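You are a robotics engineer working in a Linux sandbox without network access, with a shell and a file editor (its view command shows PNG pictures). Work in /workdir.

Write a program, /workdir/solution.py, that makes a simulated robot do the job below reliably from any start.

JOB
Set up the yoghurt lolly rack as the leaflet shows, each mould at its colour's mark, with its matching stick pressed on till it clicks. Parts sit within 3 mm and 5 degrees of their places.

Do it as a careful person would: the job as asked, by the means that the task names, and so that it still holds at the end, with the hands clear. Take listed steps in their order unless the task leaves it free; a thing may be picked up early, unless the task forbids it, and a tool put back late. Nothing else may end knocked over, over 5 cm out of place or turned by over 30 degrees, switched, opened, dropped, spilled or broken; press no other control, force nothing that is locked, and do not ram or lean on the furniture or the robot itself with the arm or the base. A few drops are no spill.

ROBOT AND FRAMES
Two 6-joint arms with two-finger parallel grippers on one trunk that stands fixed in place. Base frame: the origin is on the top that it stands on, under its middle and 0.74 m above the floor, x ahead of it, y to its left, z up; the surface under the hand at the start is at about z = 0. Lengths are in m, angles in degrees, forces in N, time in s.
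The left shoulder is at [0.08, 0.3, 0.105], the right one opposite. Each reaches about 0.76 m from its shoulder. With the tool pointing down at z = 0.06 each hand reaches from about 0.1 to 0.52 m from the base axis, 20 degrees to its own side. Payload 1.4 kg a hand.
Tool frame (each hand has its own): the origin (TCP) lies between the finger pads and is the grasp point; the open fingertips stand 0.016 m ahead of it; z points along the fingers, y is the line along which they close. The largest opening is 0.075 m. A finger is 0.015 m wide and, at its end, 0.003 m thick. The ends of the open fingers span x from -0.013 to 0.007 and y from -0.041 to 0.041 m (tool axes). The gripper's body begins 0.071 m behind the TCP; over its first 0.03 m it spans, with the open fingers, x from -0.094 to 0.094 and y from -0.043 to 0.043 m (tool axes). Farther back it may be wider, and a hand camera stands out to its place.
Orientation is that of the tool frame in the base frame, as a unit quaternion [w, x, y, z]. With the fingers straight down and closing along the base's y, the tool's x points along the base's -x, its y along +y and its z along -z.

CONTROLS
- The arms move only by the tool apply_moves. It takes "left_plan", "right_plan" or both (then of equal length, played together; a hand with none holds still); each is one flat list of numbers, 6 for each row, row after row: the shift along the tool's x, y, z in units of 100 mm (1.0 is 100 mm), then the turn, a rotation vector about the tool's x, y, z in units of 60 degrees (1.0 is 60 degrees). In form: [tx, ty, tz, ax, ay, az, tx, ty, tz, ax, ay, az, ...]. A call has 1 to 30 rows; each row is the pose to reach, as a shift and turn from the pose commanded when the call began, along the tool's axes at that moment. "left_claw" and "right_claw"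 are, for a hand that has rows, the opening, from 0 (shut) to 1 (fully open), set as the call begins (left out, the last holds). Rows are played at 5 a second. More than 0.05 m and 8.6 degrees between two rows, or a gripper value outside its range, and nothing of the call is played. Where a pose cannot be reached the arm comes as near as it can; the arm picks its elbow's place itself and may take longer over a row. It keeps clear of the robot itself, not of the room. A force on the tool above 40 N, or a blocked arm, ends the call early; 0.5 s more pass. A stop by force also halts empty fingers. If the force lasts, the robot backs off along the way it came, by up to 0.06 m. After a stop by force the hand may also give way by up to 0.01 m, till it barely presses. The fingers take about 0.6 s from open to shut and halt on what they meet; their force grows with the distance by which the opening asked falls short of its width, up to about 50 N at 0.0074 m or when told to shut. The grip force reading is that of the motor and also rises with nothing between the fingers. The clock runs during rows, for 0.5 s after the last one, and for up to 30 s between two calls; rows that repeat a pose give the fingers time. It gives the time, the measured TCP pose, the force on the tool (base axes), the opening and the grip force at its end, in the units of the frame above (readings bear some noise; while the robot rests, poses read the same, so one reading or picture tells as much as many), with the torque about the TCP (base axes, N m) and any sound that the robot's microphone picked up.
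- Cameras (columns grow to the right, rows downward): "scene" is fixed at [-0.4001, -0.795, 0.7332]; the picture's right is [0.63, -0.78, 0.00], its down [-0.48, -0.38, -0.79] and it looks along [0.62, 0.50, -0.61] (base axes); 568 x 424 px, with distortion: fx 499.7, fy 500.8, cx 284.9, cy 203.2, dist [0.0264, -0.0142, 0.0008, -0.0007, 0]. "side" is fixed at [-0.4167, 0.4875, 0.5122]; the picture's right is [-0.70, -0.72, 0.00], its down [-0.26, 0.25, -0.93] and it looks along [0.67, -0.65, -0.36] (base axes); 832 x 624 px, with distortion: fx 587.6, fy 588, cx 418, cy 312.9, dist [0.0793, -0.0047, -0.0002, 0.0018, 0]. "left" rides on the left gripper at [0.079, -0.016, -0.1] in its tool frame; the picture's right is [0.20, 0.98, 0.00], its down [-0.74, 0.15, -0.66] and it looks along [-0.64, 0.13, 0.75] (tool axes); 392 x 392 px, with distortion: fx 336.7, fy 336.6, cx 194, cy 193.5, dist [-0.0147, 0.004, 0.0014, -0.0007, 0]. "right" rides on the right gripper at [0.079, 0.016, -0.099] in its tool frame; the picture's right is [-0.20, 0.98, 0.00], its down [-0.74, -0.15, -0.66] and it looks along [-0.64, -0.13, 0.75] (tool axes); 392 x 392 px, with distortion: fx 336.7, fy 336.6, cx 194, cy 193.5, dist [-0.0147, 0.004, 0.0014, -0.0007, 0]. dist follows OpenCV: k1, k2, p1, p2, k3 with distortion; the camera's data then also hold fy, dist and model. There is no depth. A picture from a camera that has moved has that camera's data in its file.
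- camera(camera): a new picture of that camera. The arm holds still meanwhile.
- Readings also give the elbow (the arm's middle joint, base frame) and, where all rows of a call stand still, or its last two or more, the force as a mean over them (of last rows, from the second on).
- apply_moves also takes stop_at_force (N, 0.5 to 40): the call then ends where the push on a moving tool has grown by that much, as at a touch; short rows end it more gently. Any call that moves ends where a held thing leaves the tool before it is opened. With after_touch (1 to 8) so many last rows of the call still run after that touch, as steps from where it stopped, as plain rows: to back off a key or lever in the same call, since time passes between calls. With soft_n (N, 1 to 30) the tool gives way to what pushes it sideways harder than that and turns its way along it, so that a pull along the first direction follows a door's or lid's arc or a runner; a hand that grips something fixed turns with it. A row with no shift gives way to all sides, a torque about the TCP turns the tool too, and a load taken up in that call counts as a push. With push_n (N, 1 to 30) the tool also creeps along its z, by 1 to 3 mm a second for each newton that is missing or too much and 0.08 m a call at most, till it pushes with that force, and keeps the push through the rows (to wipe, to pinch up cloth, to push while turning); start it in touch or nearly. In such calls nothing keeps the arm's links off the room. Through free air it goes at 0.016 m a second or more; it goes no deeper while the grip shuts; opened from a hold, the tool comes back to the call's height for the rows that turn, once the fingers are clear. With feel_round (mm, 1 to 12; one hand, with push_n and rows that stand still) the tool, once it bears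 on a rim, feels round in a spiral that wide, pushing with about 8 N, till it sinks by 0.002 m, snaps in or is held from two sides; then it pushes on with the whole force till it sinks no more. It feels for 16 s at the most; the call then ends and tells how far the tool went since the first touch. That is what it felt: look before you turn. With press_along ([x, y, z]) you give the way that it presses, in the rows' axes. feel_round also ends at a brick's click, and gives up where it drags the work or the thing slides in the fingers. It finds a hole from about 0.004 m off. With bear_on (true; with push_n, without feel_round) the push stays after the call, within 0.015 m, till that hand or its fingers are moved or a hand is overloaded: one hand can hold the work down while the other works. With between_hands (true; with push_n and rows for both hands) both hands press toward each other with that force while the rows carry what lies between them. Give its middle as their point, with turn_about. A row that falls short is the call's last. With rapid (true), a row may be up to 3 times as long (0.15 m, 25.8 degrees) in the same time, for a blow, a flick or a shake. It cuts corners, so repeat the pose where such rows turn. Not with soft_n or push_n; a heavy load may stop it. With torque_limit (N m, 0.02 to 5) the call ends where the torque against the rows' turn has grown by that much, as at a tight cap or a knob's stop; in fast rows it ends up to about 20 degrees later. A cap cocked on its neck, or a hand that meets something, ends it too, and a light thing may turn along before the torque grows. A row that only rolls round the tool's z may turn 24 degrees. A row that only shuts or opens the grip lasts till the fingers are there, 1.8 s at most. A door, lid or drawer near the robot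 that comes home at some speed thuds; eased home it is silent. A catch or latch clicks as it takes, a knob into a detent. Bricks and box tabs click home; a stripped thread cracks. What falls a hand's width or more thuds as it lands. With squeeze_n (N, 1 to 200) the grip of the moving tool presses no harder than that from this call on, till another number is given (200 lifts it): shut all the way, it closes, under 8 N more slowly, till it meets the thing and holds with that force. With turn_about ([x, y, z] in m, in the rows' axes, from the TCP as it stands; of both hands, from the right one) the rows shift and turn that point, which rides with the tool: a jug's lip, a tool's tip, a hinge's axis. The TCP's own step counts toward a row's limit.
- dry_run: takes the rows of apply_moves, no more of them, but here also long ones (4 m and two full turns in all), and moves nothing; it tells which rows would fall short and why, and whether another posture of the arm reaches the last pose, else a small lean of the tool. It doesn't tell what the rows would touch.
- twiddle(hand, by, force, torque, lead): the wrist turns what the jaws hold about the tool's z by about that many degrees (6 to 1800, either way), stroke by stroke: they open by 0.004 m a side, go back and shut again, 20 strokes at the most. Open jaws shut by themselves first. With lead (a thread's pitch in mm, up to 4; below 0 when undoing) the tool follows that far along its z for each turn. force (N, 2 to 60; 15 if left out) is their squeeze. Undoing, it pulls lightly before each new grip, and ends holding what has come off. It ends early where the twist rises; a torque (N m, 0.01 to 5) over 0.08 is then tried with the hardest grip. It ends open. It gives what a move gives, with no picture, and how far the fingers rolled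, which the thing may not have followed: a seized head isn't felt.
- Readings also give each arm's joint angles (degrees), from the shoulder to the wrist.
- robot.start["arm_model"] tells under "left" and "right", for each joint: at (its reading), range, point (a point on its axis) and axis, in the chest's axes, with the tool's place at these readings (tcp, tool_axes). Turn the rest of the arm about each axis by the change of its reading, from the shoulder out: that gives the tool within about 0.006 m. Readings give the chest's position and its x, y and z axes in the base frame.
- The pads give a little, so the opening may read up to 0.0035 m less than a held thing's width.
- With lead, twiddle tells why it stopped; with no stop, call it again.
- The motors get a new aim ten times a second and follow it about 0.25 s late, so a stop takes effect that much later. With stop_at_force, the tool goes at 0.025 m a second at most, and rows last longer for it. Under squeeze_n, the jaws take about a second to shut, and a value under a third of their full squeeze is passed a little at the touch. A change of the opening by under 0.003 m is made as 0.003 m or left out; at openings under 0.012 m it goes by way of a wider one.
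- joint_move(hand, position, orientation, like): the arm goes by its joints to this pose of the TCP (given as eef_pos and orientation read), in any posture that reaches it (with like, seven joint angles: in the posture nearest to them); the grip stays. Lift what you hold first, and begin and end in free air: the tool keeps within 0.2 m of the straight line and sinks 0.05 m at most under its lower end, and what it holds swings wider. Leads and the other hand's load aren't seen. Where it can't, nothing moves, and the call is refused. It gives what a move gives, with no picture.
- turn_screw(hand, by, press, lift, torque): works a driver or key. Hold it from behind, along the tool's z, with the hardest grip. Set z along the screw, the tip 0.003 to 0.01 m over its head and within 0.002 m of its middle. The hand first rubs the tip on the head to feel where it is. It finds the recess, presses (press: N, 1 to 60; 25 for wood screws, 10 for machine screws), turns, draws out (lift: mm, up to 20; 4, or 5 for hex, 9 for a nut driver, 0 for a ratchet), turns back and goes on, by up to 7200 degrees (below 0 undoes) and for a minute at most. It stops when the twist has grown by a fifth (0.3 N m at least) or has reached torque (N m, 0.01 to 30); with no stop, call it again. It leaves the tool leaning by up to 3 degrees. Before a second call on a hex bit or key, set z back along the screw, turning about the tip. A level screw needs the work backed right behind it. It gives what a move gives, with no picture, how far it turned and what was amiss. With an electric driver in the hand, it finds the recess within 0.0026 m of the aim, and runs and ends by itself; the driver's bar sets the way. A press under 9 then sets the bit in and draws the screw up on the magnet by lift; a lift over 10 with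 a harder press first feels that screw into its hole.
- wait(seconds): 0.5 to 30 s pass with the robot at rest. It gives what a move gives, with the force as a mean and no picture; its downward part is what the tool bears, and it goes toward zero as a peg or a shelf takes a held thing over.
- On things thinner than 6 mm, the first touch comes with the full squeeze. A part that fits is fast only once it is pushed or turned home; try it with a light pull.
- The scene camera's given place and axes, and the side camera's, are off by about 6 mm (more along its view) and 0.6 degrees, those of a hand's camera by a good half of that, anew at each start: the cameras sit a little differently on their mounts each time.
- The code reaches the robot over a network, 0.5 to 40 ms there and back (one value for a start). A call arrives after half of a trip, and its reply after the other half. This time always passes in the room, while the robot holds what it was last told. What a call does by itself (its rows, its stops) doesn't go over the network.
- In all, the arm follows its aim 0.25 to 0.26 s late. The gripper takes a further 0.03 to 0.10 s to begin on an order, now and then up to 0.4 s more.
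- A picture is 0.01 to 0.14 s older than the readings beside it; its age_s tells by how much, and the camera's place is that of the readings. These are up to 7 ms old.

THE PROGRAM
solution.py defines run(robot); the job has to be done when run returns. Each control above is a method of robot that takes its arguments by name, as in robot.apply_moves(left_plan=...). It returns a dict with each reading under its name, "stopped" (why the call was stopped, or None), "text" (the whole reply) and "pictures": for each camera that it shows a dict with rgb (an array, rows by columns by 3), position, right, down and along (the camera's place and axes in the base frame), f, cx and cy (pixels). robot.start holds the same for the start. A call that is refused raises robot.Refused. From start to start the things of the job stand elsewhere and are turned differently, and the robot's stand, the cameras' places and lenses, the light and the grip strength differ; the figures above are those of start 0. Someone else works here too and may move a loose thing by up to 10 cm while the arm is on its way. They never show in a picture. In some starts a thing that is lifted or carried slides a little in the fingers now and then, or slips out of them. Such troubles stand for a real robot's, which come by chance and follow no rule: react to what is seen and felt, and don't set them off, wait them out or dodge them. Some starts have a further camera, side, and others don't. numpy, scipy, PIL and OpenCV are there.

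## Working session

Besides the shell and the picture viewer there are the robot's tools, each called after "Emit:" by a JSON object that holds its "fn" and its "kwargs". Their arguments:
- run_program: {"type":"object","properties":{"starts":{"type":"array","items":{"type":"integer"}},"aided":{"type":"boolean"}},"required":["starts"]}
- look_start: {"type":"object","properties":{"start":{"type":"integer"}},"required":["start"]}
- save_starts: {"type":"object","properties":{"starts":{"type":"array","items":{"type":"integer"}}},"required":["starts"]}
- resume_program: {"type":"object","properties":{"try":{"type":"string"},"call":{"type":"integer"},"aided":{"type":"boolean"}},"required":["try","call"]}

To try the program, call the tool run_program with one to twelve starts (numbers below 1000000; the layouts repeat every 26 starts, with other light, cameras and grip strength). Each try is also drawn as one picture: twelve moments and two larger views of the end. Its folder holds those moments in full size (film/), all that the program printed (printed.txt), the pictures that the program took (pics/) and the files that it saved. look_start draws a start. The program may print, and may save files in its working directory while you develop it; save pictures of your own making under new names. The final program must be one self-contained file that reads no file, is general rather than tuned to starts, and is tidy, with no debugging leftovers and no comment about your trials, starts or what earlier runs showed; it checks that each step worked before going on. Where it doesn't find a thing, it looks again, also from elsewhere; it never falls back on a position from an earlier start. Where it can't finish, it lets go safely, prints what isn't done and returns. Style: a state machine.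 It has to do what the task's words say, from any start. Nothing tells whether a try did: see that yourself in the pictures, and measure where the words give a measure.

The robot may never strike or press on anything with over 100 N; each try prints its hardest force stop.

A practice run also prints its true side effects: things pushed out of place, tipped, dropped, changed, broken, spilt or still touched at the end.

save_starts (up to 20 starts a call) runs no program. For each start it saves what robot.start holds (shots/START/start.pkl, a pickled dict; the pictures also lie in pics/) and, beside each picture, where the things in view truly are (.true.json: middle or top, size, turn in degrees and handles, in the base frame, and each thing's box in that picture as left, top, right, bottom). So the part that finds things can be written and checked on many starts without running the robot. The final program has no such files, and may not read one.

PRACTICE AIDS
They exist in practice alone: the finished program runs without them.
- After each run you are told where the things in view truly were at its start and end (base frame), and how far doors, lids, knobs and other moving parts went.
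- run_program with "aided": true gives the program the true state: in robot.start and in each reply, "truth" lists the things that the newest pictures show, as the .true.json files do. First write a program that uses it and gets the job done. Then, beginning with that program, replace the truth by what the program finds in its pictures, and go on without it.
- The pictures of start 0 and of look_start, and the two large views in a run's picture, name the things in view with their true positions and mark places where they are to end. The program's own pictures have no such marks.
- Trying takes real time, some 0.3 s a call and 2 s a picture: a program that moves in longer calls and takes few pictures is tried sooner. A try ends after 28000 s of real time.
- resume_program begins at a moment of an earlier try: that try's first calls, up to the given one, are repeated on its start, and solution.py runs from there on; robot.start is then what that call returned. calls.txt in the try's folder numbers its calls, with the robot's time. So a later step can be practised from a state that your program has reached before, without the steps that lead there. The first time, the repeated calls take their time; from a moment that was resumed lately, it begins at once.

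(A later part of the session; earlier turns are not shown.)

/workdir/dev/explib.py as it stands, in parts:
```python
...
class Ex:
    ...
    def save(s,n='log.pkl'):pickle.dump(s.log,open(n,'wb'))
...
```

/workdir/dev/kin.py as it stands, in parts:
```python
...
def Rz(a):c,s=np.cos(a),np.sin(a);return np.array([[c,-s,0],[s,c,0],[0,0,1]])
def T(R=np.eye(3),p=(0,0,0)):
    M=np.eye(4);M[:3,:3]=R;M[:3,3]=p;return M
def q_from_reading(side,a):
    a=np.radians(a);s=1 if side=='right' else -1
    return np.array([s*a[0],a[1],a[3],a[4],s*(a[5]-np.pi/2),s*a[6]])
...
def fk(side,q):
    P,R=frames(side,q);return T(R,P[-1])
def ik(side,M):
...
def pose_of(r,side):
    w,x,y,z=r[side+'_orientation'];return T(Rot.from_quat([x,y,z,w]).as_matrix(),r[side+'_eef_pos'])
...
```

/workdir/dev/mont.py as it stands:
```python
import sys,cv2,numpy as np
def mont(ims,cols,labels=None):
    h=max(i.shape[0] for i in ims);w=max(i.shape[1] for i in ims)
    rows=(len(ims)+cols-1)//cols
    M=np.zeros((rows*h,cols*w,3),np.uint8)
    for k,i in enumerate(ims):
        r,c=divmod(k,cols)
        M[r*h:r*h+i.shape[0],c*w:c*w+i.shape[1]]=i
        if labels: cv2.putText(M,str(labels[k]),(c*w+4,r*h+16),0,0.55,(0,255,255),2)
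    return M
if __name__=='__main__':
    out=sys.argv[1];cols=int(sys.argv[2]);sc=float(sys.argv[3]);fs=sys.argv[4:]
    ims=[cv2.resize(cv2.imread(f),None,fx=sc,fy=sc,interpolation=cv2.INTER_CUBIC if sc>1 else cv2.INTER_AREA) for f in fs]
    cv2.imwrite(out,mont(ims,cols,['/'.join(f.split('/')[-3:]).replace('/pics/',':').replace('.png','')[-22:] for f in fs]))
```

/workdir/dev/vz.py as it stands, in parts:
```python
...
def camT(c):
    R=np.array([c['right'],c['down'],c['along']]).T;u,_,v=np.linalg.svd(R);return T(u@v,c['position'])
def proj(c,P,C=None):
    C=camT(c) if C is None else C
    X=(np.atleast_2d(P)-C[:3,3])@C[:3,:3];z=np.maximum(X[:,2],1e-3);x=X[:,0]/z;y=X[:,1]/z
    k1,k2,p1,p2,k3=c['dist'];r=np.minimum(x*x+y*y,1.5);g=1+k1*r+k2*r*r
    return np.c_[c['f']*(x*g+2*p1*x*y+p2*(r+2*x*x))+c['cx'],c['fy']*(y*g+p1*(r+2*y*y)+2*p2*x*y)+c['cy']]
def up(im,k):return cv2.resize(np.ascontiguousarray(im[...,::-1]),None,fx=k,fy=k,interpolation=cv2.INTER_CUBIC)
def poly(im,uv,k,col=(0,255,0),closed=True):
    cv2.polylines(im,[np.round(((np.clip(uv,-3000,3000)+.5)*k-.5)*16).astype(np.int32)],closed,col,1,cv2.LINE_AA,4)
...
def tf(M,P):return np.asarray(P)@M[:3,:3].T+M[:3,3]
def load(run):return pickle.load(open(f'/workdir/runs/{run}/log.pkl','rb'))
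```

Emit:
{"fn": "run_program", "kwargs": {"starts": [21,15,4], "aided": true}}

```text
start 21: the program ran to its end; ended at 202 s after 166 calls; force stops 0; side effects: none; picture: runs/006_start21/film.png
truly, at the start (base frame, m): rack base middle [0.204, -0.043, 0.033], turned 80.0 degrees; slotted plate middle [0.355, -0.005, 0.018], turned -88.0 degrees; lolly mould middle [0.168, 0.336, 0.043], turned -70.0 degrees; lolly mould middle [0.33, 0.372, 0.043], turned 168.0 degrees; lolly mould middle [0.08, 0.143, 0.043], turned 140.0 degrees; lolly mould middle [0.155, 0.244, 0.043], turned 69.0 degrees; lolly mould middle [0.236, 0.344, 0.043], turned -98.0 degrees; lolly stick middle [0.24, -0.325, 0.055], turned -90.0 degrees; lolly stick middle [0.14, -0.342, 0.054], turned -97.0 degrees; lolly stick middle [0.318, -0.503, 0.018], turned -79.0 degrees; lolly stick middle [0.122, -0.519, 0.018], turned -93.0 degrees; lolly stick middle [0.476, -0.288, 0.018], turned 95.0 degrees; stick block middle [0.24, -0.37, 0.028], turned -90.0 degrees; leaflet middle [0.521, 0.041, 0.133], turned -93.0 degrees; plate rest middle [0.355, -0.005, 0.007], turned -88.0 degrees
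truly, at the end (base frame, m): rack base middle [0.204, -0.043, 0.033], turned 80.0 degrees; slotted plate middle [0.355, -0.005, 0.018], turned -88.0 degrees; lolly mould middle [0.168, 0.336, 0.043], turned -70.0 degrees; lolly mould middle [0.33, 0.372, 0.043], turned 168.0 degrees; lolly mould middle [0.08, 0.143, 0.043], turned 140.0 degrees; lolly mould middle [0.155, 0.244, 0.043], turned 69.0 degrees; lolly mould middle [0.236, 0.344, 0.043], turned -98.0 degrees; lolly stick middle [0.24, -0.325, 0.055], turned -90.0 degrees; lolly stick middle [0.14, -0.342, 0.054], turned -97.0 degrees; lolly stick middle [0.318, -0.503, 0.018], turned -79.0 degrees; lolly stick middle [0.122, -0.519, 0.018], turned -93.0 degrees; lolly stick middle [0.476, -0.288, 0.018], turned 95.0 degrees; stick block middle [0.24, -0.37, 0.028], turned -90.0 degrees
jm left t 1.5 err mm [-0.1  0.5 -0.1] deg [ 0.    0.22 -0.11] F [1.5, -0.5, -0.8] gap 0.0749 None []
jm right t 3.1 err mm [-0.8 -0.7 -0.3] deg [-0.09  0.28  0.08] F [0.7, -0.3, 0.0] gap 0.0749 None []
jm right t 4.6 err mm [0.6 0.3 0.3] deg [-0.15 -0.13  0.07] F [0.0, 0.2, -0.2] gap 0.0749 None []
jm right t 101.1 err mm [ 0.9 -0.1 -0.8] deg [0.18 0.12 0.19] F [-1.0, 0.4, -1.3] gap 0.0749 None []
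jm right t 102.6 err mm [-0.2 -0.9  0.5] deg [-0.12 -0.01  0.01] F [-0.2, 0.0, -0.6] gap 0.0749 None []
jm left t 104.1 err mm [ 0.2 -0.6  0.1] deg [-0.33 -0.13  0.24] F [0.2, 0.2, -1.5] gap 0.0749 None []
jm left t 200.3 err mm [-0.2  0.2  0.4] deg [ 0.12  0.12 -0.32] F [0.8, -0.3, 0.1] gap 0.0749 None []
jm left t 201.8 err mm [-0.3  1.7  0.8] deg [ 0.47 -0.08 -0.01] F [1.0, -0.4, 0.2] gap 0.0749 None []

start 15: the program ran to its end; ended at 217 s after 166 calls; force stops 0; side effects: none; picture: runs/006_start15/film.png
truly, at the start (base frame, m): rack base middle [0.165, -0.051, 0.033], turned -89.0 degrees; slotted plate middle [0.363, -0.04, 0.018], turned -86.0 degrees; lolly mould middle [0.231, 0.258, 0.043], turned -19.0 degrees; lolly mould middle [0.312, 0.294, 0.043], turned 33.0 degrees; lolly mould middle [0.259, 0.107, 0.043], turned -158.0 degrees; lolly mould middle [0.334, 0.218, 0.043], turned -67.0 degrees; lolly mould middle [0.493, 0.269, 0.043], turned 97.0 degrees; lolly stick middle [0.291, -0.319, 0.055], turned -91.0 degrees; lolly stick middle [0.221, -0.318, 0.055], turned -91.0 degrees; lolly stick middle [0.157, -0.513, 0.018], turned -163.0 degrees; lolly stick middle [0.219, -0.408, 0.055], turned -91.0 degrees; lolly stick middle [0.512, -0.361, 0.018], turned -133.0 degrees; stick block middle [0.29, -0.364, 0.028], turned -91.0 degrees; leaflet middle [0.56, -0.063, 0.133], turned -87.0 degrees; plate rest middle [0.363, -0.04, 0.007], turned -86.0 degrees
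truly, at the end (base frame, m): rack base middle [0.165, -0.051, 0.033], turned -89.0 degrees; slotted plate middle [0.363, -0.04, 0.018], turned -86.0 degrees; lolly mould middle [0.231, 0.258, 0.043], turned -19.0 degrees; lolly mould middle [0.312, 0.294, 0.043], turned 33.0 degrees; lolly mould middle [0.259, 0.107, 0.043], turned -158.0 degrees; lolly mould middle [0.334, 0.218, 0.043], turned -67.0 degrees; lolly mould middle [0.493, 0.269, 0.043], turned 97.0 degrees; lolly stick middle [0.291, -0.319, 0.055], turned -91.0 degrees; lolly stick middle [0.221, -0.318, 0.055], turned -91.0 degrees; lolly stick middle [0.157, -0.513, 0.018], turned -163.0 degrees; lolly stick middle [0.219, -0.408, 0.055], turned -91.0 degrees; lolly stick middle [0.512, -0.361, 0.018], turned -133.0 degrees; stick block middle [0.29, -0.364, 0.028], turned -91.0 degrees
jm left t 1.6 err mm [-0.1  0.1  0.2] deg [0.2  0.31 0.01] F [0.2, -0.1, 1.6] gap 0.0749 None []
jm right t 3.1 err mm [ 0.4  0.5 -0.1] deg [-0.01  0.09  0.25] F [-0.4, -0.7, 0.8] gap 0.0749 None []
jm right t 4.7 err mm [ 0.1 -0.5 -0.2] deg [ 0.42  0.12 -0.82] F [0.4, -0.2, -1.2] gap 0.0749 None []
jm right t 106.1 err mm [ 0.3  0.  -0.2] deg [-0.15  0.38  0.07] F [0.9, 0.1, -1.2] gap 0.0749 None []
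jm right t 107.6 err mm [ 0.1 -1.3  1.1] deg [-0.45 -0.35  0.21] F [0.2, -0.1, 0.6] gap 0.0749 None []
jm left t 109.1 err mm [ 0.7 -0.5  0.4] deg [-0.32 -0.13 -0.12] F [0.4, 1.2, 0.9] gap 0.0749 None []
jm left t 215.0 err mm [ 0.3 -0.2 -0.1] deg [-0.11 -0.13 -0.04] F [0.4, 0.0, -0.9] gap 0.0749 None []
jm left t 216.6 err mm [-0.6  0.3 -0.1] deg [ 0.18  0.16 -0.04] F [-0.3, 0.5, 2.0] gap 0.0749 None []

start 4: the program ran to its end; ended at 208 s after 166 calls; force stops 0; side effects: none; picture: runs/006_start4/film.png
truly, at the start (base frame, m): rack base middle [0.276, 0.083, 0.033], turned -93.0 degrees; slotted plate middle [0.401, 0.051, 0.018], turned -92.0 degrees; lolly mould middle [0.21, 0.415, 0.043], turned -73.0 degrees; lolly mould middle [0.417, 0.426, 0.043], turned -81.0 degrees; lolly mould middle [0.134, 0.177, 0.043], turned 171.0 degrees; lolly mould middle [0.277, 0.369, 0.043], turned -12.0 degrees; lolly mould middle [0.421, 0.282, 0.043], turned 81.0 degrees; lolly stick middle [0.29, -0.225, 0.055], turned -90.0 degrees; lolly stick middle [0.147, -0.243, 0.014], turned -33.0 degrees; lolly stick middle [0.343, -0.354, 0.053], turned -50.0 degrees; lolly stick middle [0.24, -0.452, 0.018], turned -34.0 degrees; lolly stick middle [0.554, -0.184, 0.018], turned -35.0 degrees; stick block middle [0.29, -0.27, 0.028], turned -90.0 degrees; leaflet middle [0.571, 0.126, 0.133], turned -92.0 degrees; plate rest middle [0.401, 0.051, 0.007], turned -92.0 degrees
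truly, at the end (base frame, m): rack base middle [0.276, 0.083, 0.033], turned -93.0 degrees; slotted plate middle [0.401, 0.051, 0.018], turned -92.0 degrees; lolly mould middle [0.21, 0.415, 0.043], turned -73.0 degrees; lolly mould middle [0.417, 0.426, 0.043], turned -81.0 degrees; lolly mould middle [0.134, 0.177, 0.043], turned 171.0 degrees; lolly mould middle [0.277, 0.369, 0.043], turned -12.0 degrees; lolly mould middle [0.421, 0.282, 0.043], turned 81.0 degrees; lolly stick middle [0.29, -0.225, 0.055], turned -90.0 degrees; lolly stick middle [0.147, -0.243, 0.014], turned -33.0 degrees; lolly stick middle [0.343, -0.354, 0.053], turned -50.0 degrees; lolly stick middle [0.24, -0.452, 0.018], turned -34.0 degrees; lolly stick middle [0.554, -0.184, 0.018], turned -35.0 degrees; stick block middle [0.29, -0.27, 0.028], turned -90.0 degrees
jm left t 1.6 err mm [0.6 0.7 0.4] deg [0.08 0.22 0.07] F [-0.1, -0.1, -0.1] gap 0.0749 None []
jm right t 3.1 err mm [ 0.1 -0.8  0. ] deg [-0.15  0.18 -0.4 ] F [0.4, -0.2, 0.3] gap 0.0749 None []
jm right t 4.7 err mm [0.6 0.6 0.4] deg [0.14 0.12 0.29] F [-0.1, 0.0, -1.0] gap 0.0749 None []
jm right t 99.4 err mm [ 0.7 -0.3  0.1] deg [-0.25 -0.13  0.03] F [0.7, 0.1, 1.0] gap 0.0749 None []
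jm right t 101.0 err mm [-0.2 -0.  -0.4] deg [-0.19 -0.19 -0.18] F [0.6, 0.3, -0.4] gap 0.0749 None []
jm left t 102.5 err mm [0.3 0.1 0. ] deg [-0.28 -0.24 -0.23] F [0.0, 0.1, 0.1] gap 0.0749 None []
jm left t 206.0 err mm [1.3 0.8 0.8] deg [ 0.14 -0.24  0.29] F [0.9, -1.1, 0.8] gap 0.0749 None []
jm left t 207.5 err mm [-0.  -0.6  0.3] deg [-0.07 -0.07  0.22] F [0.7, 0.6, -0.3] gap 0.0749 None []
```

```bash
cd /workdir; ls runs
```

```text
003_start9
004_start0
005_start0
006_start15
006_start21
006_start4
```

```bash
cd /workdir; python3 - <<'E'
exec(open('/workdir/dev/vz.py').read())
ims=[]
for side in('left','right'):
    row=[]
    for run in ['006_start21','006_start15','006_start4']:
        L=[r['pictures'][side]['rgb'] for tag,r in load(run) if tag[:2]==('pic',side)]
        A=np.array(L).astype(np.float32);row.append(np.clip(A.mean(0)*2,0,255).astype(np.uint8)[...,::-1])
        np.save(f'tmp/mean_{run}_{side}.npy',A.mean(0))
    ims+=row
cv2.imwrite('tmp/a.png',mont(ims,3))
ims=[]
for run in ['006_start21','006_start15','006_start4']:
  for tag,r in load(run):
    if tag[:2]==('pic','side'):
        for side in ('left','right'):
            M=pose_of(r,side);c=r['pictures']['side'];d=np.linalg.norm(M[:3,3]-c['position'])
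            if abs(M[1,3])<.4 and M[0,3]>.15 and abs(r[side+'_joint angles'][0]) not in np.arange(69,71,.1).round(1):
                uv=proj(c,tf(M,[0,0,-.1]))[0];im=up(np.clip(c['rgb']*1.7,0,255).astype(np.uint8),3)
                for ax,col in zip(np.eye(3),[(0,0,255),(0,255,0),(255,0,0)]):poly(im,proj(c,tf(M,[[0,0,0],ax*.03])),3,col)
                x,y=(uv*3).astype(int)
                if x>200 and y>200:ims.append((d,im[y-200:y+200,x-200:x+200]))
ims.sort(key=lambda a:a[0]);print([round(a[0],2) for a in ims])
cv2.imwrite('tmp/b.png',mont([a[1] for a in ims[:8]],4))
E
```

```text
Traceback (most recent call last):
  File "<stdin>", line 16, in <module>
  File "/workdir/dev/kin.py", line 39, in pose_of
    w,x,y,z=r[side+'_orientation'];return T(Rot.from_quat([x,y,z,w]).as_matrix(),r[side+'_eef_pos'])
            ~^^^^^^^^^^^^^^^^^^^^^
KeyError: 'left_orientation'
```

View /workdir/tmp/a.png

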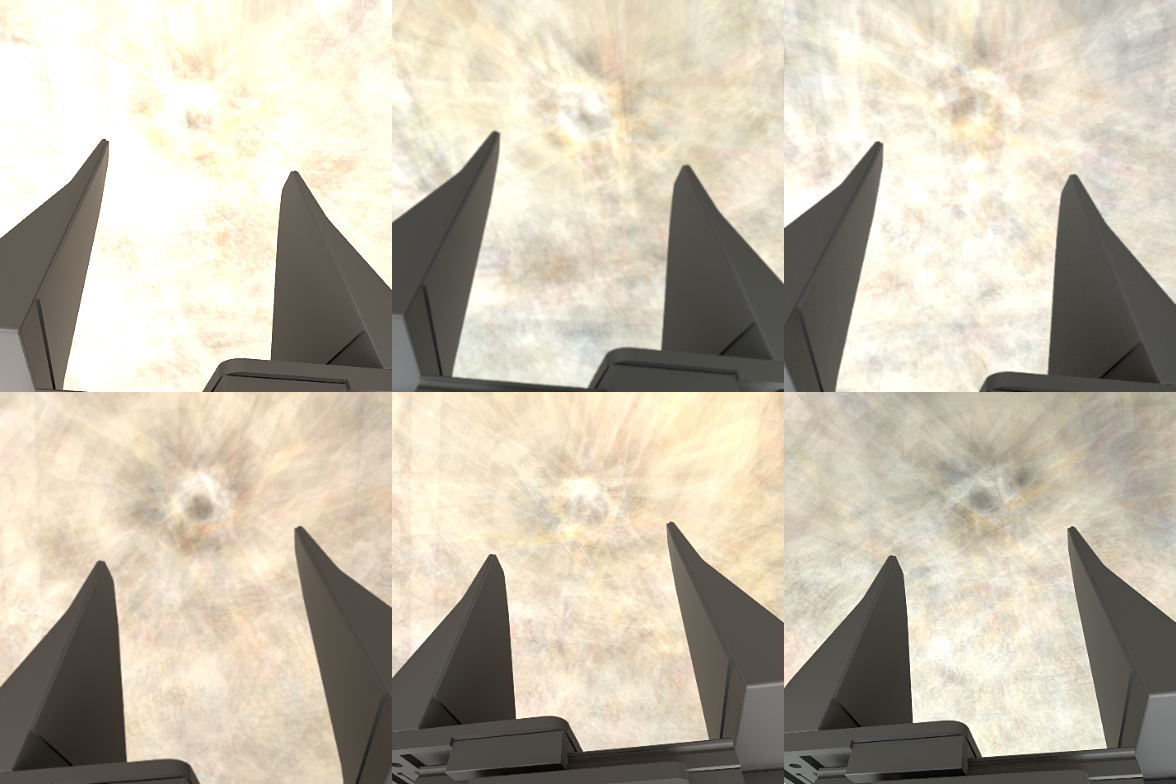

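View /workdir/tmp/b.png

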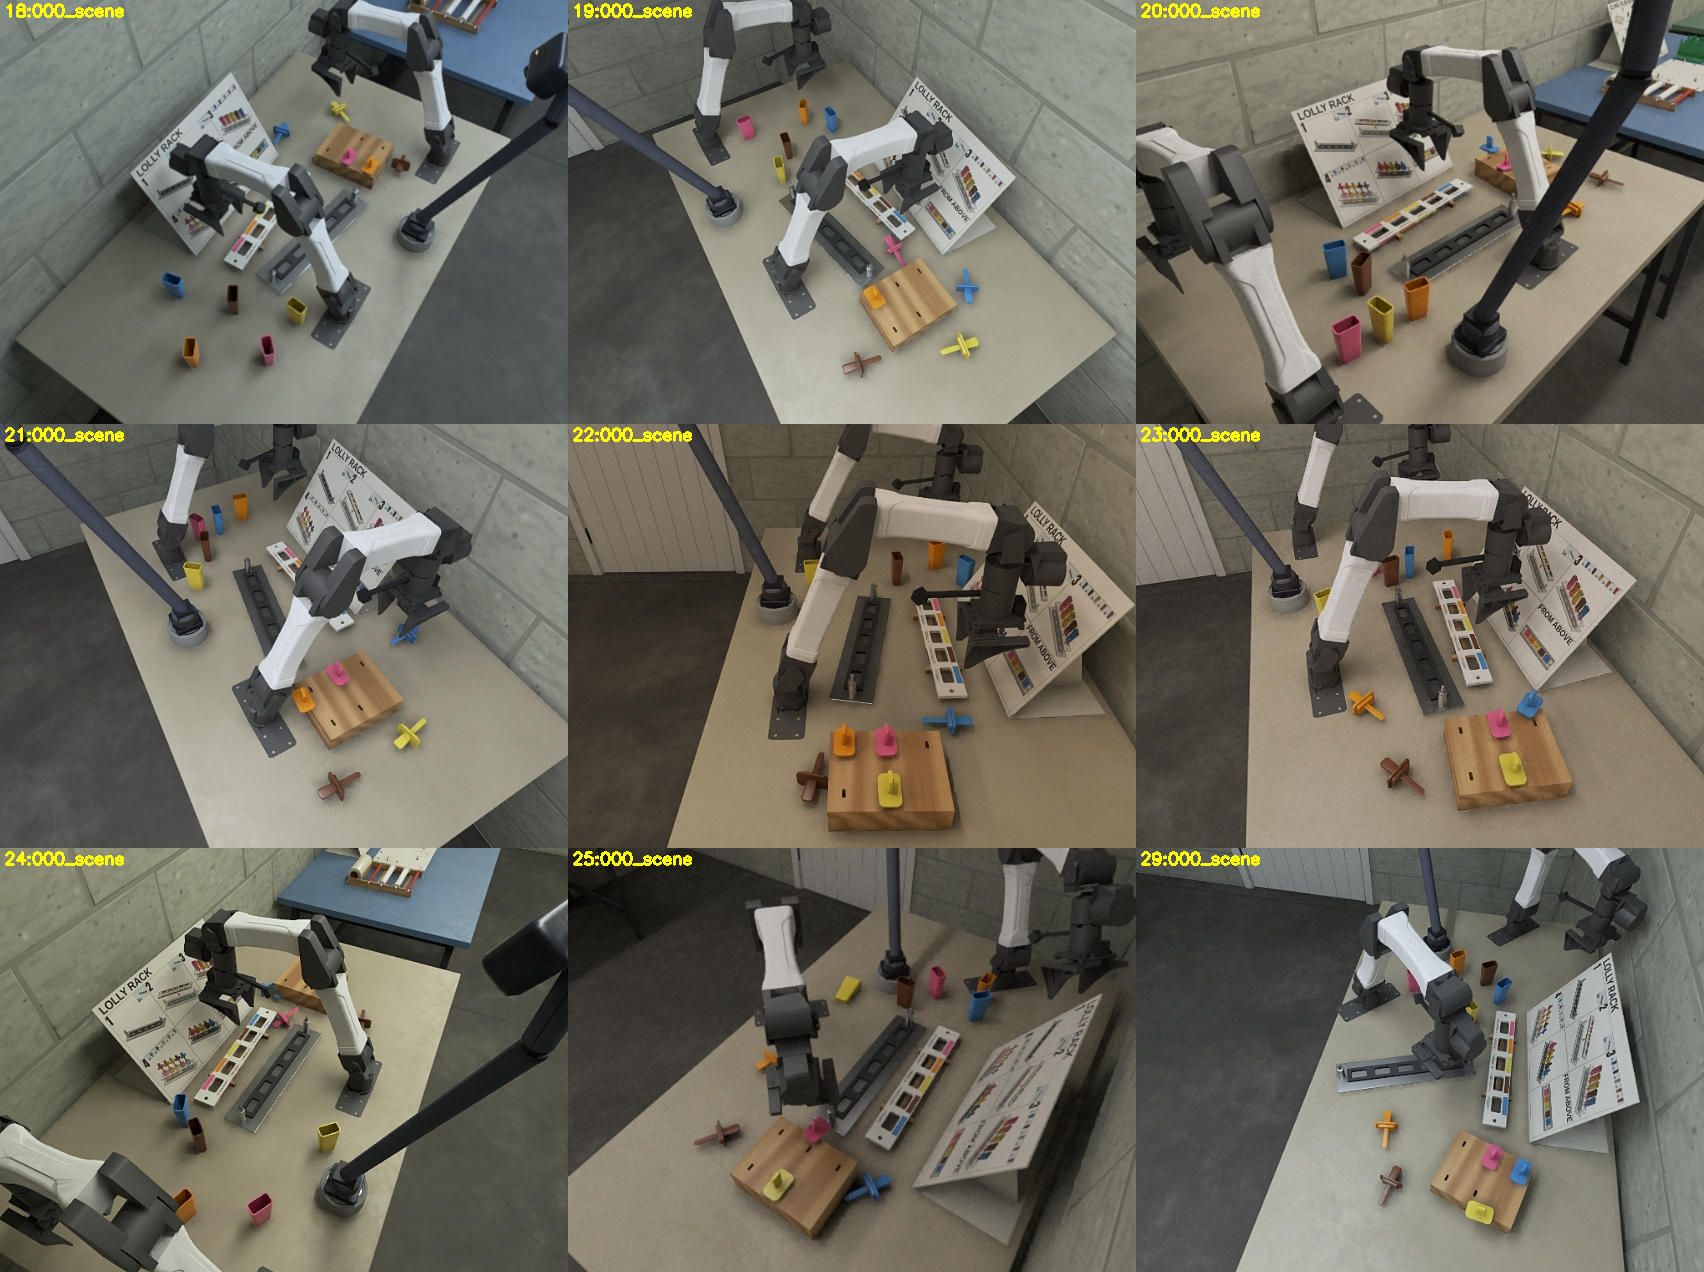

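```bash
cd /workdir; rm -f tmp/*.png; cat >> dev/vz.py <<'E'
def views(run,cam):
    out=[];last=None
    for tag,r in load(run):
        if tag[0]!='pic':last=r;ltag=tag
        elif tag[1]==cam:out.append((r['pictures'][cam],last,ltag,r))
    return out
E
python3 - <<'E'
exec(open('/workdir/dev/vz.py').read())
ims=[]
print(views('006_start21','side')[1][3].keys(),views('006_start21','side')[1][3]['text'])
for run in ['006_start21','006_start15','006_start4']:
  for c,r,tag,_ in views(run,'side')[1:]:
            side=tag[1];M=pose_of(r,side);d=np.linalg.norm(M[:3,3]-c['position'])
            uv=proj(c,tf(M,[0,0,-.1]))[0];im=up(np.clip(c['rgb']*1.7,0,255).astype(np.uint8),3)
            for ax,col in zip(np.eye(3),[(0,0,255),(0,255,0),(255,0,0)]):poly(im,proj(c,tf(M,[[0,0,0],ax*.03])),3,col)
            x,y=(uv*3).astype(int)
            if x>200 and y>200:ims.append((d,im[y-200:y+200,x-200:x+200]))
ims.sort(key=lambda a:a[0]);print([round(a[0],2) for a in ims][:8])
cv2.imwrite('tmp/b.png',mont([a[1] for a in ims[:8]],4))
E
```

```text
dict_keys(['stopped', 'text', 'taken', 'truth', 'pictures']) taken
[np.float64(1.3), np.float64(1.3), np.float64(1.3), np.float64(1.36), np.float64(1.38), np.float64(1.38), np.float64(1.4), np.float64(1.41)]
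```

View /workdir/tmp/b.png

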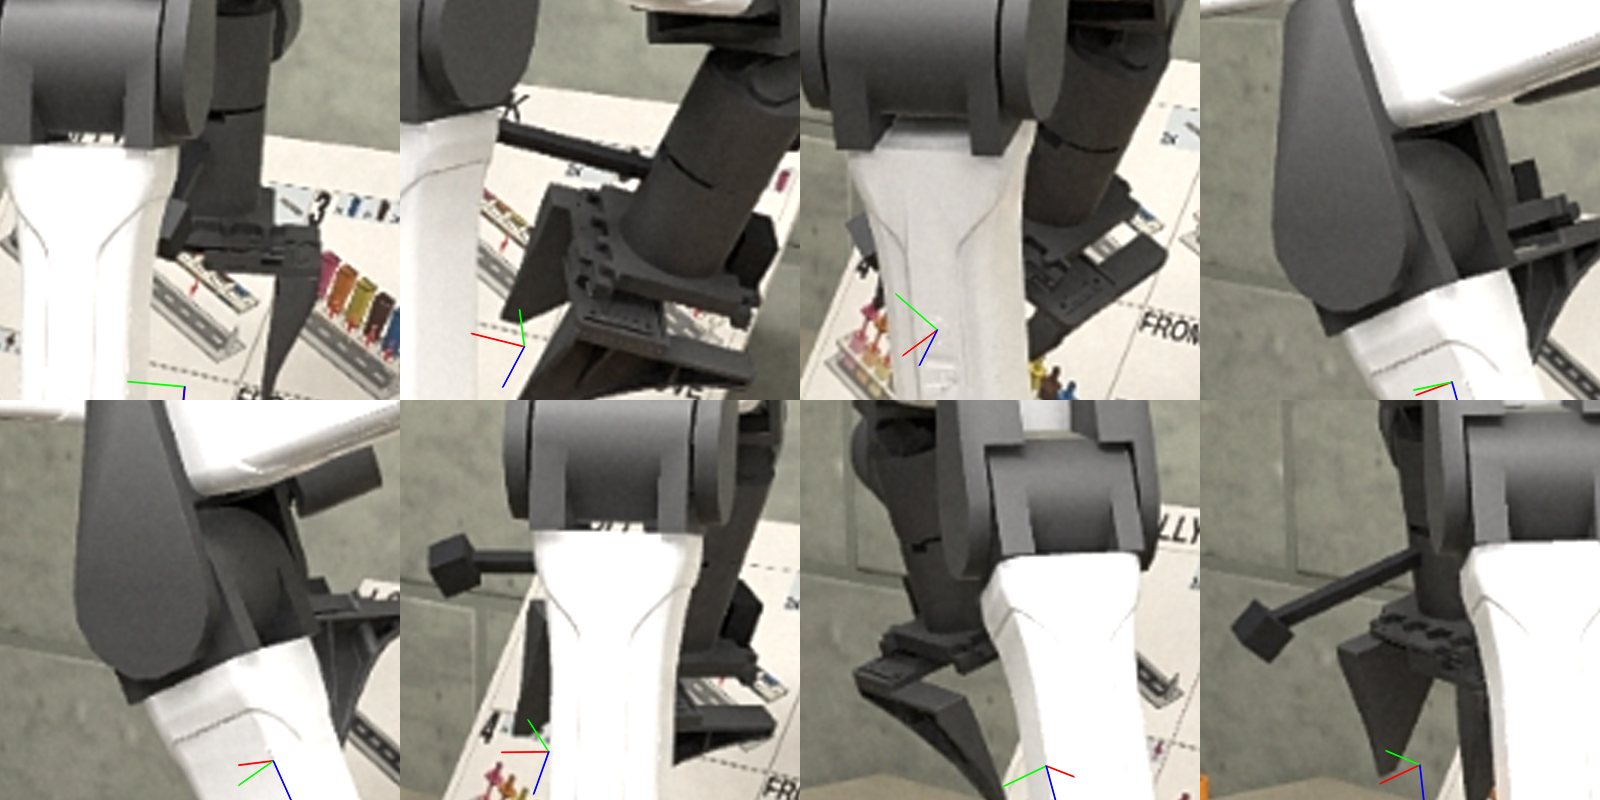

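```bash
cd /workdir; cat > dev/edge0.py <<'E'
exec(open('/workdir/dev/vz.py').read())
from scipy.optimize import least_squares
def rrect(a,b,r,step=0.004,cx=0,cy=0):
    """outline points and outward normals"""
    P=[];N=[]
    for k,(sx,sy) in enumerate([(1,1),(-1,1),(-1,-1),(1,-1)]):
        c=np.array([sx*(a/2-r),sy*(b/2-r)])
        if r>0:
            m=max(1,int(round(r*1.57/step)))
            for t in (np.arange(m)+.5)/m:
                an=(k+t)*np.pi/2;n=np.array([np.cos(an),np.sin(an)]);P.append(c+r*n);N.append(n)
        an=(k+1)*np.pi/2;n=np.array([np.cos(an),np.sin(an)]);d=np.array([-n[1],n[0]]);L=(a if k%2==0 else b)-2*r
        m=int(round(L/step))
        for t in (np.arange(m)+.5)/max(m,1):P.append(c+r*n+d*L*t);N.append(n)
    return np.array(P)+[cx,cy],np.array(N)
PG=dict(pitch=.064,sa=.045,sb=.025,sr=.005,ma=.052,m0=.016,hx=.174,hr=.0045,L=.374,W=.058,th=.008)
MARKW=[(0,1,.3),(0,.3,1),(0,0,1),(.3,.5,.5),(1,.3,0)]
def plate_edges(g,eye):
    E=[]
    def add(P,N,z,w):
        z=np.broadcast_to(z,len(P));E.append(np.c_[P,z,N,np.zeros(len(P)),np.tile(np.array(w)/np.sum(np.abs(w)),(len(P),1))])
    for i in range(5):
        cx=(i-2)*g['pitch']
        P,N=rrect(PG['sa'],PG['sb'],PG['sr']);P=P*[g['sa']/PG['sa'],g['sb']/PG['sb']]+[cx,0]
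        P0=rrect(PG['sa'],PG['sb'],PG['sr'],cx=(i-2)*.064)[0];face=-((eye[:2]-P0)*N).sum(1)/eye[2]
        k=face<-.02;add(P[k],N[k],0,(1,1,1))
        k=face>.3;add(P[k],N[k],-g['th'],(1,1,1));add(P[k],N[k],0,(1,1,1))
        x=np.linspace(-.023,.023,12);add(np.c_[cx+x,np.full(12,g['m0'])],np.tile([0,-1],(12,1)),0,MARKW[i])
        for s in(1,-1):add(np.c_[np.full(4,cx+s*g['ma']/2),np.linspace(.018,.025,4)],np.tile([s,0],(4,1)),0,MARKW[i])
    for s in(1,-1):
        an=np.arange(12)*np.pi/6;N=np.c_[np.cos(an),np.sin(an)];face=-((eye[:2]-[s*.174,0])*N).sum(1)/eye[2];k=face<.1
        add((N*g['hr']+[s*g['hx'],0])[k],N[k],0,(1,1,1))
    P0,N=rrect(.374,.058,0);P=P0*[g['L']/.374,g['W']/.058];face=((eye[:2]-P0)*N).sum(1)/eye[2]
    k=(face<-.02)&~((N[:,1]>.5)&(np.abs((P0[:,0]+.032)%.064-.032)<.029)&(np.abs(P0[:,0])<.16));add(P[k],-N[k],0,(.5,1,1.5))
    return np.vstack(E)
def fmask(run,side):
    m=np.load(f'/workdir/tmp/mean_{run}_{side}.npy').mean(2);k=(m<0.62*np.median(m[:100])).astype(np.uint8);k[:110]=0
    k[np.cumsum(k,0)>5]=1
    return cv2.dilate(k,np.ones((7,7),np.uint8))
def samp(img,uv):
    return cv2.remap(img,uv[...,0].astype(np.float32),uv[...,1].astype(np.float32),cv2.INTER_CUBIC,borderMode=cv2.BORDER_REPLICATE)
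def prep(c):return cv2.GaussianBlur(c['rgb'].astype(np.float32),(0,0),.6)
def enorm(c,C,E):
    uv=proj(c,E[:,:3],C);t=proj(c,E[:,:3]+1e-4*np.c_[-E[:,4],E[:,3],E[:,5]*0],C)-uv;n=np.c_[t[:,1],-t[:,0]];n/=np.linalg.norm(n,axis=1)[:,None]+1e-12
    n*=np.sign(((proj(c,E[:,:3]+1e-4*E[:,3:6],C)-uv)*n).sum(1))[:,None];return uv,n
def visible(uv,mask,b=3):
    i=np.clip(np.round(uv),0,391).astype(int);return (uv>b).all(1)&(uv<391-b).all(1)&(mask[i[:,1],i[:,0]]==0)
def search(img,mask,uv,n,w,R):
    s=np.arange(-R-1,R+1.01,.5);pr=(samp(img,uv[:,None]+s[None,:,None]*n[:,None])*w[:,None]).sum(2)
    g=(pr[:,2:]-pr[:,:-2]);s=s[1:-1];pk=(g[:,1:-1]>=g[:,:-2])&(g[:,1:-1]>g[:,2:])&(g[:,1:-1]>3)
    sc=np.where(pk,np.sqrt(np.maximum(g[:,1:-1],0))*np.exp(-.5*(s[1:-1]/(R*.7))**2),0);j=sc.argmax(1)+1;r=np.arange(len(uv))
    a,b,c_=g[r,j-1],g[r,j],g[r,j+1];d=s[j]+.25*(a-c_)/np.minimum(a-2*b+c_,-1e-6)
    p=uv+d[:,None]*n;return p,(sc.max(1)>0)&visible(p,mask)&visible(uv,mask)
def se3(x):return T(Rot.from_rotvec(x[:3]).as_matrix(),x[3:6])
def coarse(c,C,E,img,mask,R=48):
    gx=cv2.Sobel(cv2.GaussianBlur(img,(0,0),1.5),-1,1,0)/8;gy=cv2.Sobel(cv2.GaussianBlur(img,(0,0),1.5),-1,0,1)/8
    gx[mask>0]=0;gy[mask>0]=0;best=(-1,)
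    pad=lambda a:np.pad(a,((2*R,2*R),(2*R,2*R),(0,0)));gx=pad(gx);gy=pad(gy)
    for rz in np.radians([-4,-2,0,2,4]):
      for dz in(-.012,0,.012):
        C1=C@se3(np.array([0,0,rz,0,0,dz]));uv,n=enorm(c,C1,E);k=(uv>-R).all(1)&(uv<391+R).all(1);S=0
        for (u,v),nn,w in zip(np.round(uv[k][::2]).astype(int)+R,n[k][::2],E[k,6:][::2]):
            S=S+np.clip((gx[v:v+2*R+1:2,u:u+2*R+1:2]*nn[0]+gy[v:v+2*R+1:2,u:u+2*R+1:2]*nn[1])@w,-6,6)
        if np.ndim(S) and S.max()>best[0]:best=(S.max(),C1,np.array(np.unravel_index(S.argmax(),S.shape))*2-R)
    if best[0]<0:return C
    _,C1,(dv,du)=best;return C1@se3(np.array([dv/c['f'],-du/c['f'],0,0,0,0])*.93)
def fitview(c,C0,Efun,mask,C=None,sched=(6,4,3,2,1.5)):
    img=prep(c)
    if C is None:C=coarse(c,C0,Efun(C0[:3,3]),img,mask)
    for R in sched:
        E=Efun(C[:3,3]);eye=C[:3,3].copy();uv,n=enorm(c,C,E);p,k=search(img,mask,uv,n,E[:,6:],R)
        if k.sum()<30:return None
        def res(x):
            C1=C@se3(x);D=np.linalg.inv(C0)@C1
            return np.r_[((proj(c,E[k,:3],C1)-p[k])*n[k]).sum(1),Rot.from_matrix(D[:3,:3]).as_rotvec()/.3,D[:3,3]/.06]
        s=least_squares(res,np.zeros(6),loss='cauchy',f_scale=R/4,x_scale=.01,max_nfev=12);C=C@se3(s.x)
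    r=s.fun[:-6];return dict(C=C,eye=eye,k=k,p=p,n=n,rms=1.48*np.median(np.abs(r)),frac=(np.abs(r)<.7).sum()/visible(uv,mask).sum(),cnt=k.sum(),J=s.jac)
def objT(run,name,top=True):
    t=[t for t in json.load(open(f"/workdir/shots/{run.split('start')[1]}/pics/000_scene.true.json"))['things'] if t['name']==name][0]
    return T(Rz(np.radians(t['yaw'])),t['centre'][:2]+[t['foot_top_z'][1 if top else 0]])
E
cat > dev/c1.py <<'E'
exec(open('/workdir/dev/edge0.py').read())
out=[]
for run in ['006_start21','006_start15','006_start4']:
  W=objT(run,'slotted plate')
  for side in('left','right'):
    mask=fmask(run,side)
    for c,r,tag,_ in views(run,side):
        f=fitview(c,np.linalg.inv(W)@camT(c),lambda e:plate_edges(PG,e),mask)
        out.append((run,side,c,r,tag,f))
    print(run,side,[(o[5]['cnt'].item(),round(o[5]['frac'].item(),2),round(o[5]['rms'].item(),2)) if o[5] else None for o in out[-36:]][:14],flush=True)
pickle.dump(out,open('/workdir/tmp/pnp.pkl','wb'))
E
time python3 dev/c1.py
```

```text
006_start21 left [(211, 0.75, 0.39), (198, 0.89, 0.3), (304, 0.83, 0.45), (64, 0.18, 0.51), (213, 0.92, 0.49), (377, 0.92, 0.4), (279, 0.91, 0.19), (339, 0.77, 0.43), (301, 0.73, 0.46), None, (371, 0.87, 0.27), (327, 0.92, 0.25), (356, 0.95, 0.5), (236, 0.96, 0.38)]
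006_start21 right [(334, 0.89, 0.34), (244, 0.96, 0.23), (353, 0.91, 0.33), (242, 0.94, 0.3), (279, 0.97, 0.3), (343, 0.95, 0.42), (324, 0.97, 0.34), (271, 0.94, 0.37), (305, 0.9, 0.42), (200, 0.87, 0.49), (163, 0.96, 0.23), (345, 0.94, 0.22), (82, 0.9, 0.4), (367, 0.88, 0.37)]
006_start15 left [(263, 0.94, 0.31), (336, 0.84, 0.24), (218, 0.99, 0.31), (318, 0.93, 0.23), (278, 0.97, 0.17), (338, 0.96, 0.41), (315, 0.94, 0.39), (184, 0.94, 0.39), (372, 0.94, 0.22), (326, 0.95, 0.15), (349, 0.98, 0.29), (301, 0.92, 0.4), (242, 0.98, 0.15), (339, 0.96, 0.44)]
006_start15 right [(360, 0.85, 0.42), (299, 0.95, 0.32), (221, 0.87, 0.49), (271, 0.92, 0.43), (267, 0.96, 0.35), (355, 0.89, 0.52), (310, 0.97, 0.3), (250, 0.93, 0.37), (329, 0.84, 0.34), (150, 0.91, 0.14), (387, 0.95, 0.32), (378, 0.93, 0.2), (300, 0.85, 0.36), (262, 0.85, 0.51)]
006_start4 left [(382, 0.96, 0.25), (317, 0.98, 0.25), (202, 0.92, 0.36), (219, 0.79, 0.51), (263, 0.93, 0.23), (247, 0.94, 0.32), (334, 0.94, 0.22), (319, 0.92, 0.45), (373, 0.97, 0.25), (144, 0.97, 0.4), (225, 0.97, 0.33), (365, 0.99, 0.3), (342, 0.9, 0.38), (338, 0.9, 0.39)]
006_start4 right [(296, 0.96, 0.19), (317, 0.83, 0.37), None, (358, 0.96, 0.29), (300, 0.95, 0.24), (307, 0.94, 0.15), (290, 0.92, 0.24), (346, 0.95, 0.4), (278, 0.83, 0.41), (193, 0.82, 0.51), (190, 0.97, 0.35), (393, 0.89, 0.35), (385, 0.89, 0.22), (368, 0.94, 0.36)]
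real	0m45.788s
user	0m42.055s
sys	0m0.694s
```

```bash
cd /workdir; cat > dev/c2.py <<'E'
exec(open('/workdir/dev/edge0.py').read())
out=pickle.load(open('/workdir/tmp/pnp.pkl','rb'))
keys=['pitch','sa','sb','ma','m0','hx','hr','W','th']
g=dict(PG)
for it in range(3):
    H=np.zeros((len(keys),)*2);b=np.zeros(len(keys));new=[];RM=[]
    for run,side,c,r,tag,f in out:
        if f and f['frac']>.6 and f['cnt']>120:
            f=fitview(c,np.linalg.inv(objT(run,'slotted plate'))@camT(c),lambda e:plate_edges(g,e),fmask(run,side),f['C'],(1.5,1.5))
            k=f['k'];res=lambda g,C:((proj(c,plate_edges(g,f['eye'])[k,:3],C)-f['p'][k])*f['n'][k]).sum(1)
            r0=res(g,f['C']);w=1/np.sqrt(1+(r0/.4)**2)
            Jg=np.array([(res({**g,a:g[a]+1e-5},f['C'])-r0)/1e-5 for a in keys]).T*w[:,None];Jp=np.array([(res(g,f['C']@se3(e*1e-5))-r0)/1e-5 for e in np.eye(6)]).T*w[:,None]
            Q,_=np.linalg.qr(Jp);Jg-=Q@(Q.T@Jg);H+=Jg.T@Jg;b+=Jg.T@(r0*w);RM.append(f['rms'])
        else:f=None
        new.append((run,side,c,r,tag,f))
    out=new;d=-np.linalg.solve(H,b)
    for a,x in zip(keys,d):g[a]+=x
    print(np.median(RM),{a:round(float(g[a])*1000,2) for a in keys})
pickle.dump(out,open('/workdir/tmp/pnp2.pkl','wb'));pickle.dump(g,open('/workdir/tmp/pg.pkl','wb'))
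E
time python3 dev/c2.py
```

```text
0.34302973991065816 {'pitch': 63.99, 'sa': 45.6, 'sb': 25.51, 'ma': 51.96, 'm0': 15.78, 'hx': 174.02, 'hr': 4.54, 'W': 57.7, 'th': 7.57}
0.15132872457394578 {'pitch': 63.99, 'sa': 45.75, 'sb': 25.66, 'ma': 51.96, 'm0': 15.75, 'hx': 174.03, 'hr': 4.57, 'W': 57.69, 'th': 7.52}
0.13341445081428385 {'pitch': 64.0, 'sa': 45.78, 'sb': 25.7, 'ma': 51.96, 'm0': 15.74, 'hx': 174.04, 'hr': 4.58, 'W': 57.69, 'th': 7.51}
real	1m4.062s
user	0m59.350s
sys	0m1.648s
```

```bash
cd /workdir; cat > dev/c3.py <<'E'
exec(open('/workdir/dev/edge0.py').read())
out=pickle.load(open('/workdir/tmp/pnp2.pkl','rb'))
def lg(D):return np.r_[Rot.from_matrix(D[:3,:3]).as_rotvec(),D[:3,3]]
U=np.array([57.3]*3+[1000]*3)
for run in ['006_start21','006_start15','006_start4']:
  for side in('left','right'):
    O=[o for o in out if o[:2]==(run,side)];X=[];Y=[];Z=[];Q=[]
    W=objT(run,'slotted plate')
    for _,_,c,r,tag,f in O:
        q=q_from_reading(side,r[side+'_joint angles']);M=fk(side,q)
        X.append(lg(np.linalg.inv(M)@camT(c)));Y.append(lg(np.linalg.inv(M)@pose_of(r,side)));Q.append(q-ik(side,tag[2]))
        if f:
            Cm=np.linalg.inv(M)@camT(c);Mt=W@f['C']@np.linalg.inv(Cm);qt=ik(side,Mt)
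            if qt is not None:Z.append(np.r_[q,qt-q])
    print(run,side,'cam',(np.mean(X,0)*U).round(2),(np.std(X,0)*U).round(2),'pose',(np.std(Y,0)*U).round(2))
    print('   track',np.degrees(np.mean(Q,0)).round(2),np.degrees(np.std(Q,0)).round(2))
    Z=np.degrees(Z);print('   dq',np.median(Z[:,6:],0).round(2),Z[:,6:].std(0).round(2),'slope',np.array([np.polyfit(Z[:,j],Z[:,6+j],1)[0] for j in range(6)]).round(3))
E
time python3 dev/c3.py
```

```text
006_start21 left cam [-34.3  -27.95  74.65  78.69 -16.83 -98.34] [0.05 0.08 0.06 0.2  0.25 0.18] pose [0.06 0.05 0.06 0.24 0.27 0.24]
   track [-0.02 -0.05  0.12 -0.08 -0.03 -0.08] [0.11 0.21 0.23 0.22 0.22 0.22]
   dq [-0.07  1.74 -1.05  1.52 -1.04  1.19] [0.47 1.13 1.61 1.13 0.34 0.53] slope [-0.011  0.009  0.033 -0.007  0.     0.002]
006_start21 right cam [ -29.45  -36.2    96.84   80.52   16.24 -100.76] [0.08 0.07 0.05 0.22 0.14 0.2 ] pose [0.06 0.07 0.06 0.2  0.21 0.22]
   track [-0.06  0.   -0.02  0.05  0.   -0.05] [0.13 0.19 0.31 0.23 0.22 0.2 ]
   dq [ 0.    1.83 -0.2  -0.42  1.18 -0.03] [0.52 0.72 1.07 0.63 0.17 0.59] slope [-0.021 -0.015 -0.002  0.024 -0.002 -0.005]
006_start15 left cam [-34.4  -27.89  74.63  78.71 -16.77 -98.28] [0.09 0.08 0.05 0.17 0.21 0.17] pose [0.05 0.06 0.06 0.18 0.22 0.2 ]
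   track [-0.02 -0.05  0.05  0.02  0.   -0.03] [0.16 0.21 0.29 0.23 0.21 0.28]
   dq [ 1.02  0.75 -0.64  1.75  1.31 -2.92] [0.38 0.61 0.94 0.64 0.37 0.31] slope [ 0.012  0.006  0.002 -0.005  0.003 -0.   ]
006_start15 right cam [-29.57 -36.18  96.74  78.26  15.76 -98.14] [0.08 0.08 0.06 0.18 0.19 0.21] pose [0.06 0.07 0.06 0.21 0.18 0.21]
   track [ 0.11  0.05 -0.08  0.07  0.03  0.08] [0.19 0.2  0.23 0.24 0.24 0.32]
   dq [-0.45  1.98 -3.62  5.4   1.74  0.29] [0.93 1.02 1.78 0.97 0.59 0.96] slope [-0.011  0.031  0.067  0.053 -0.011  0.013]
006_start4 left cam [-34.37 -27.96  74.7   78.69 -16.79 -98.32] [0.05 0.06 0.04 0.22 0.17 0.17] pose [0.07 0.06 0.05 0.23 0.22 0.2 ]
   track [-0.02 -0.02  0.05 -0.04 -0.01 -0.05] [0.1  0.15 0.19 0.19 0.19 0.21]
   dq [-2.18 -1.95  2.53 -3.5  -3.17 -2.41] [0.62 0.87 1.08 0.83 0.48 0.57] slope [ 0.015  0.009 -0.012  0.001 -0.002  0.004]
006_start4 right cam [ -29.52  -36.25   96.78   80.52   16.22 -100.7 ] [0.05 0.05 0.04 0.2  0.14 0.22] pose [0.07 0.06 0.06 0.19 0.2  0.23]
   track [-0.03 -0.01  0.02 -0.03 -0.02 -0.02] [0.13 0.18 0.29 0.23 0.18 0.25]
   dq [ 1.1  -0.84 -0.26  0.7   2.09  0.94] [0.84 1.06 1.54 1.14 0.66 0.67] slope [ 0.029  0.037  0.03   0.015 -0.001  0.008]
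real	0m1.135s
user	0m0.769s
sys	0m0.161s
```

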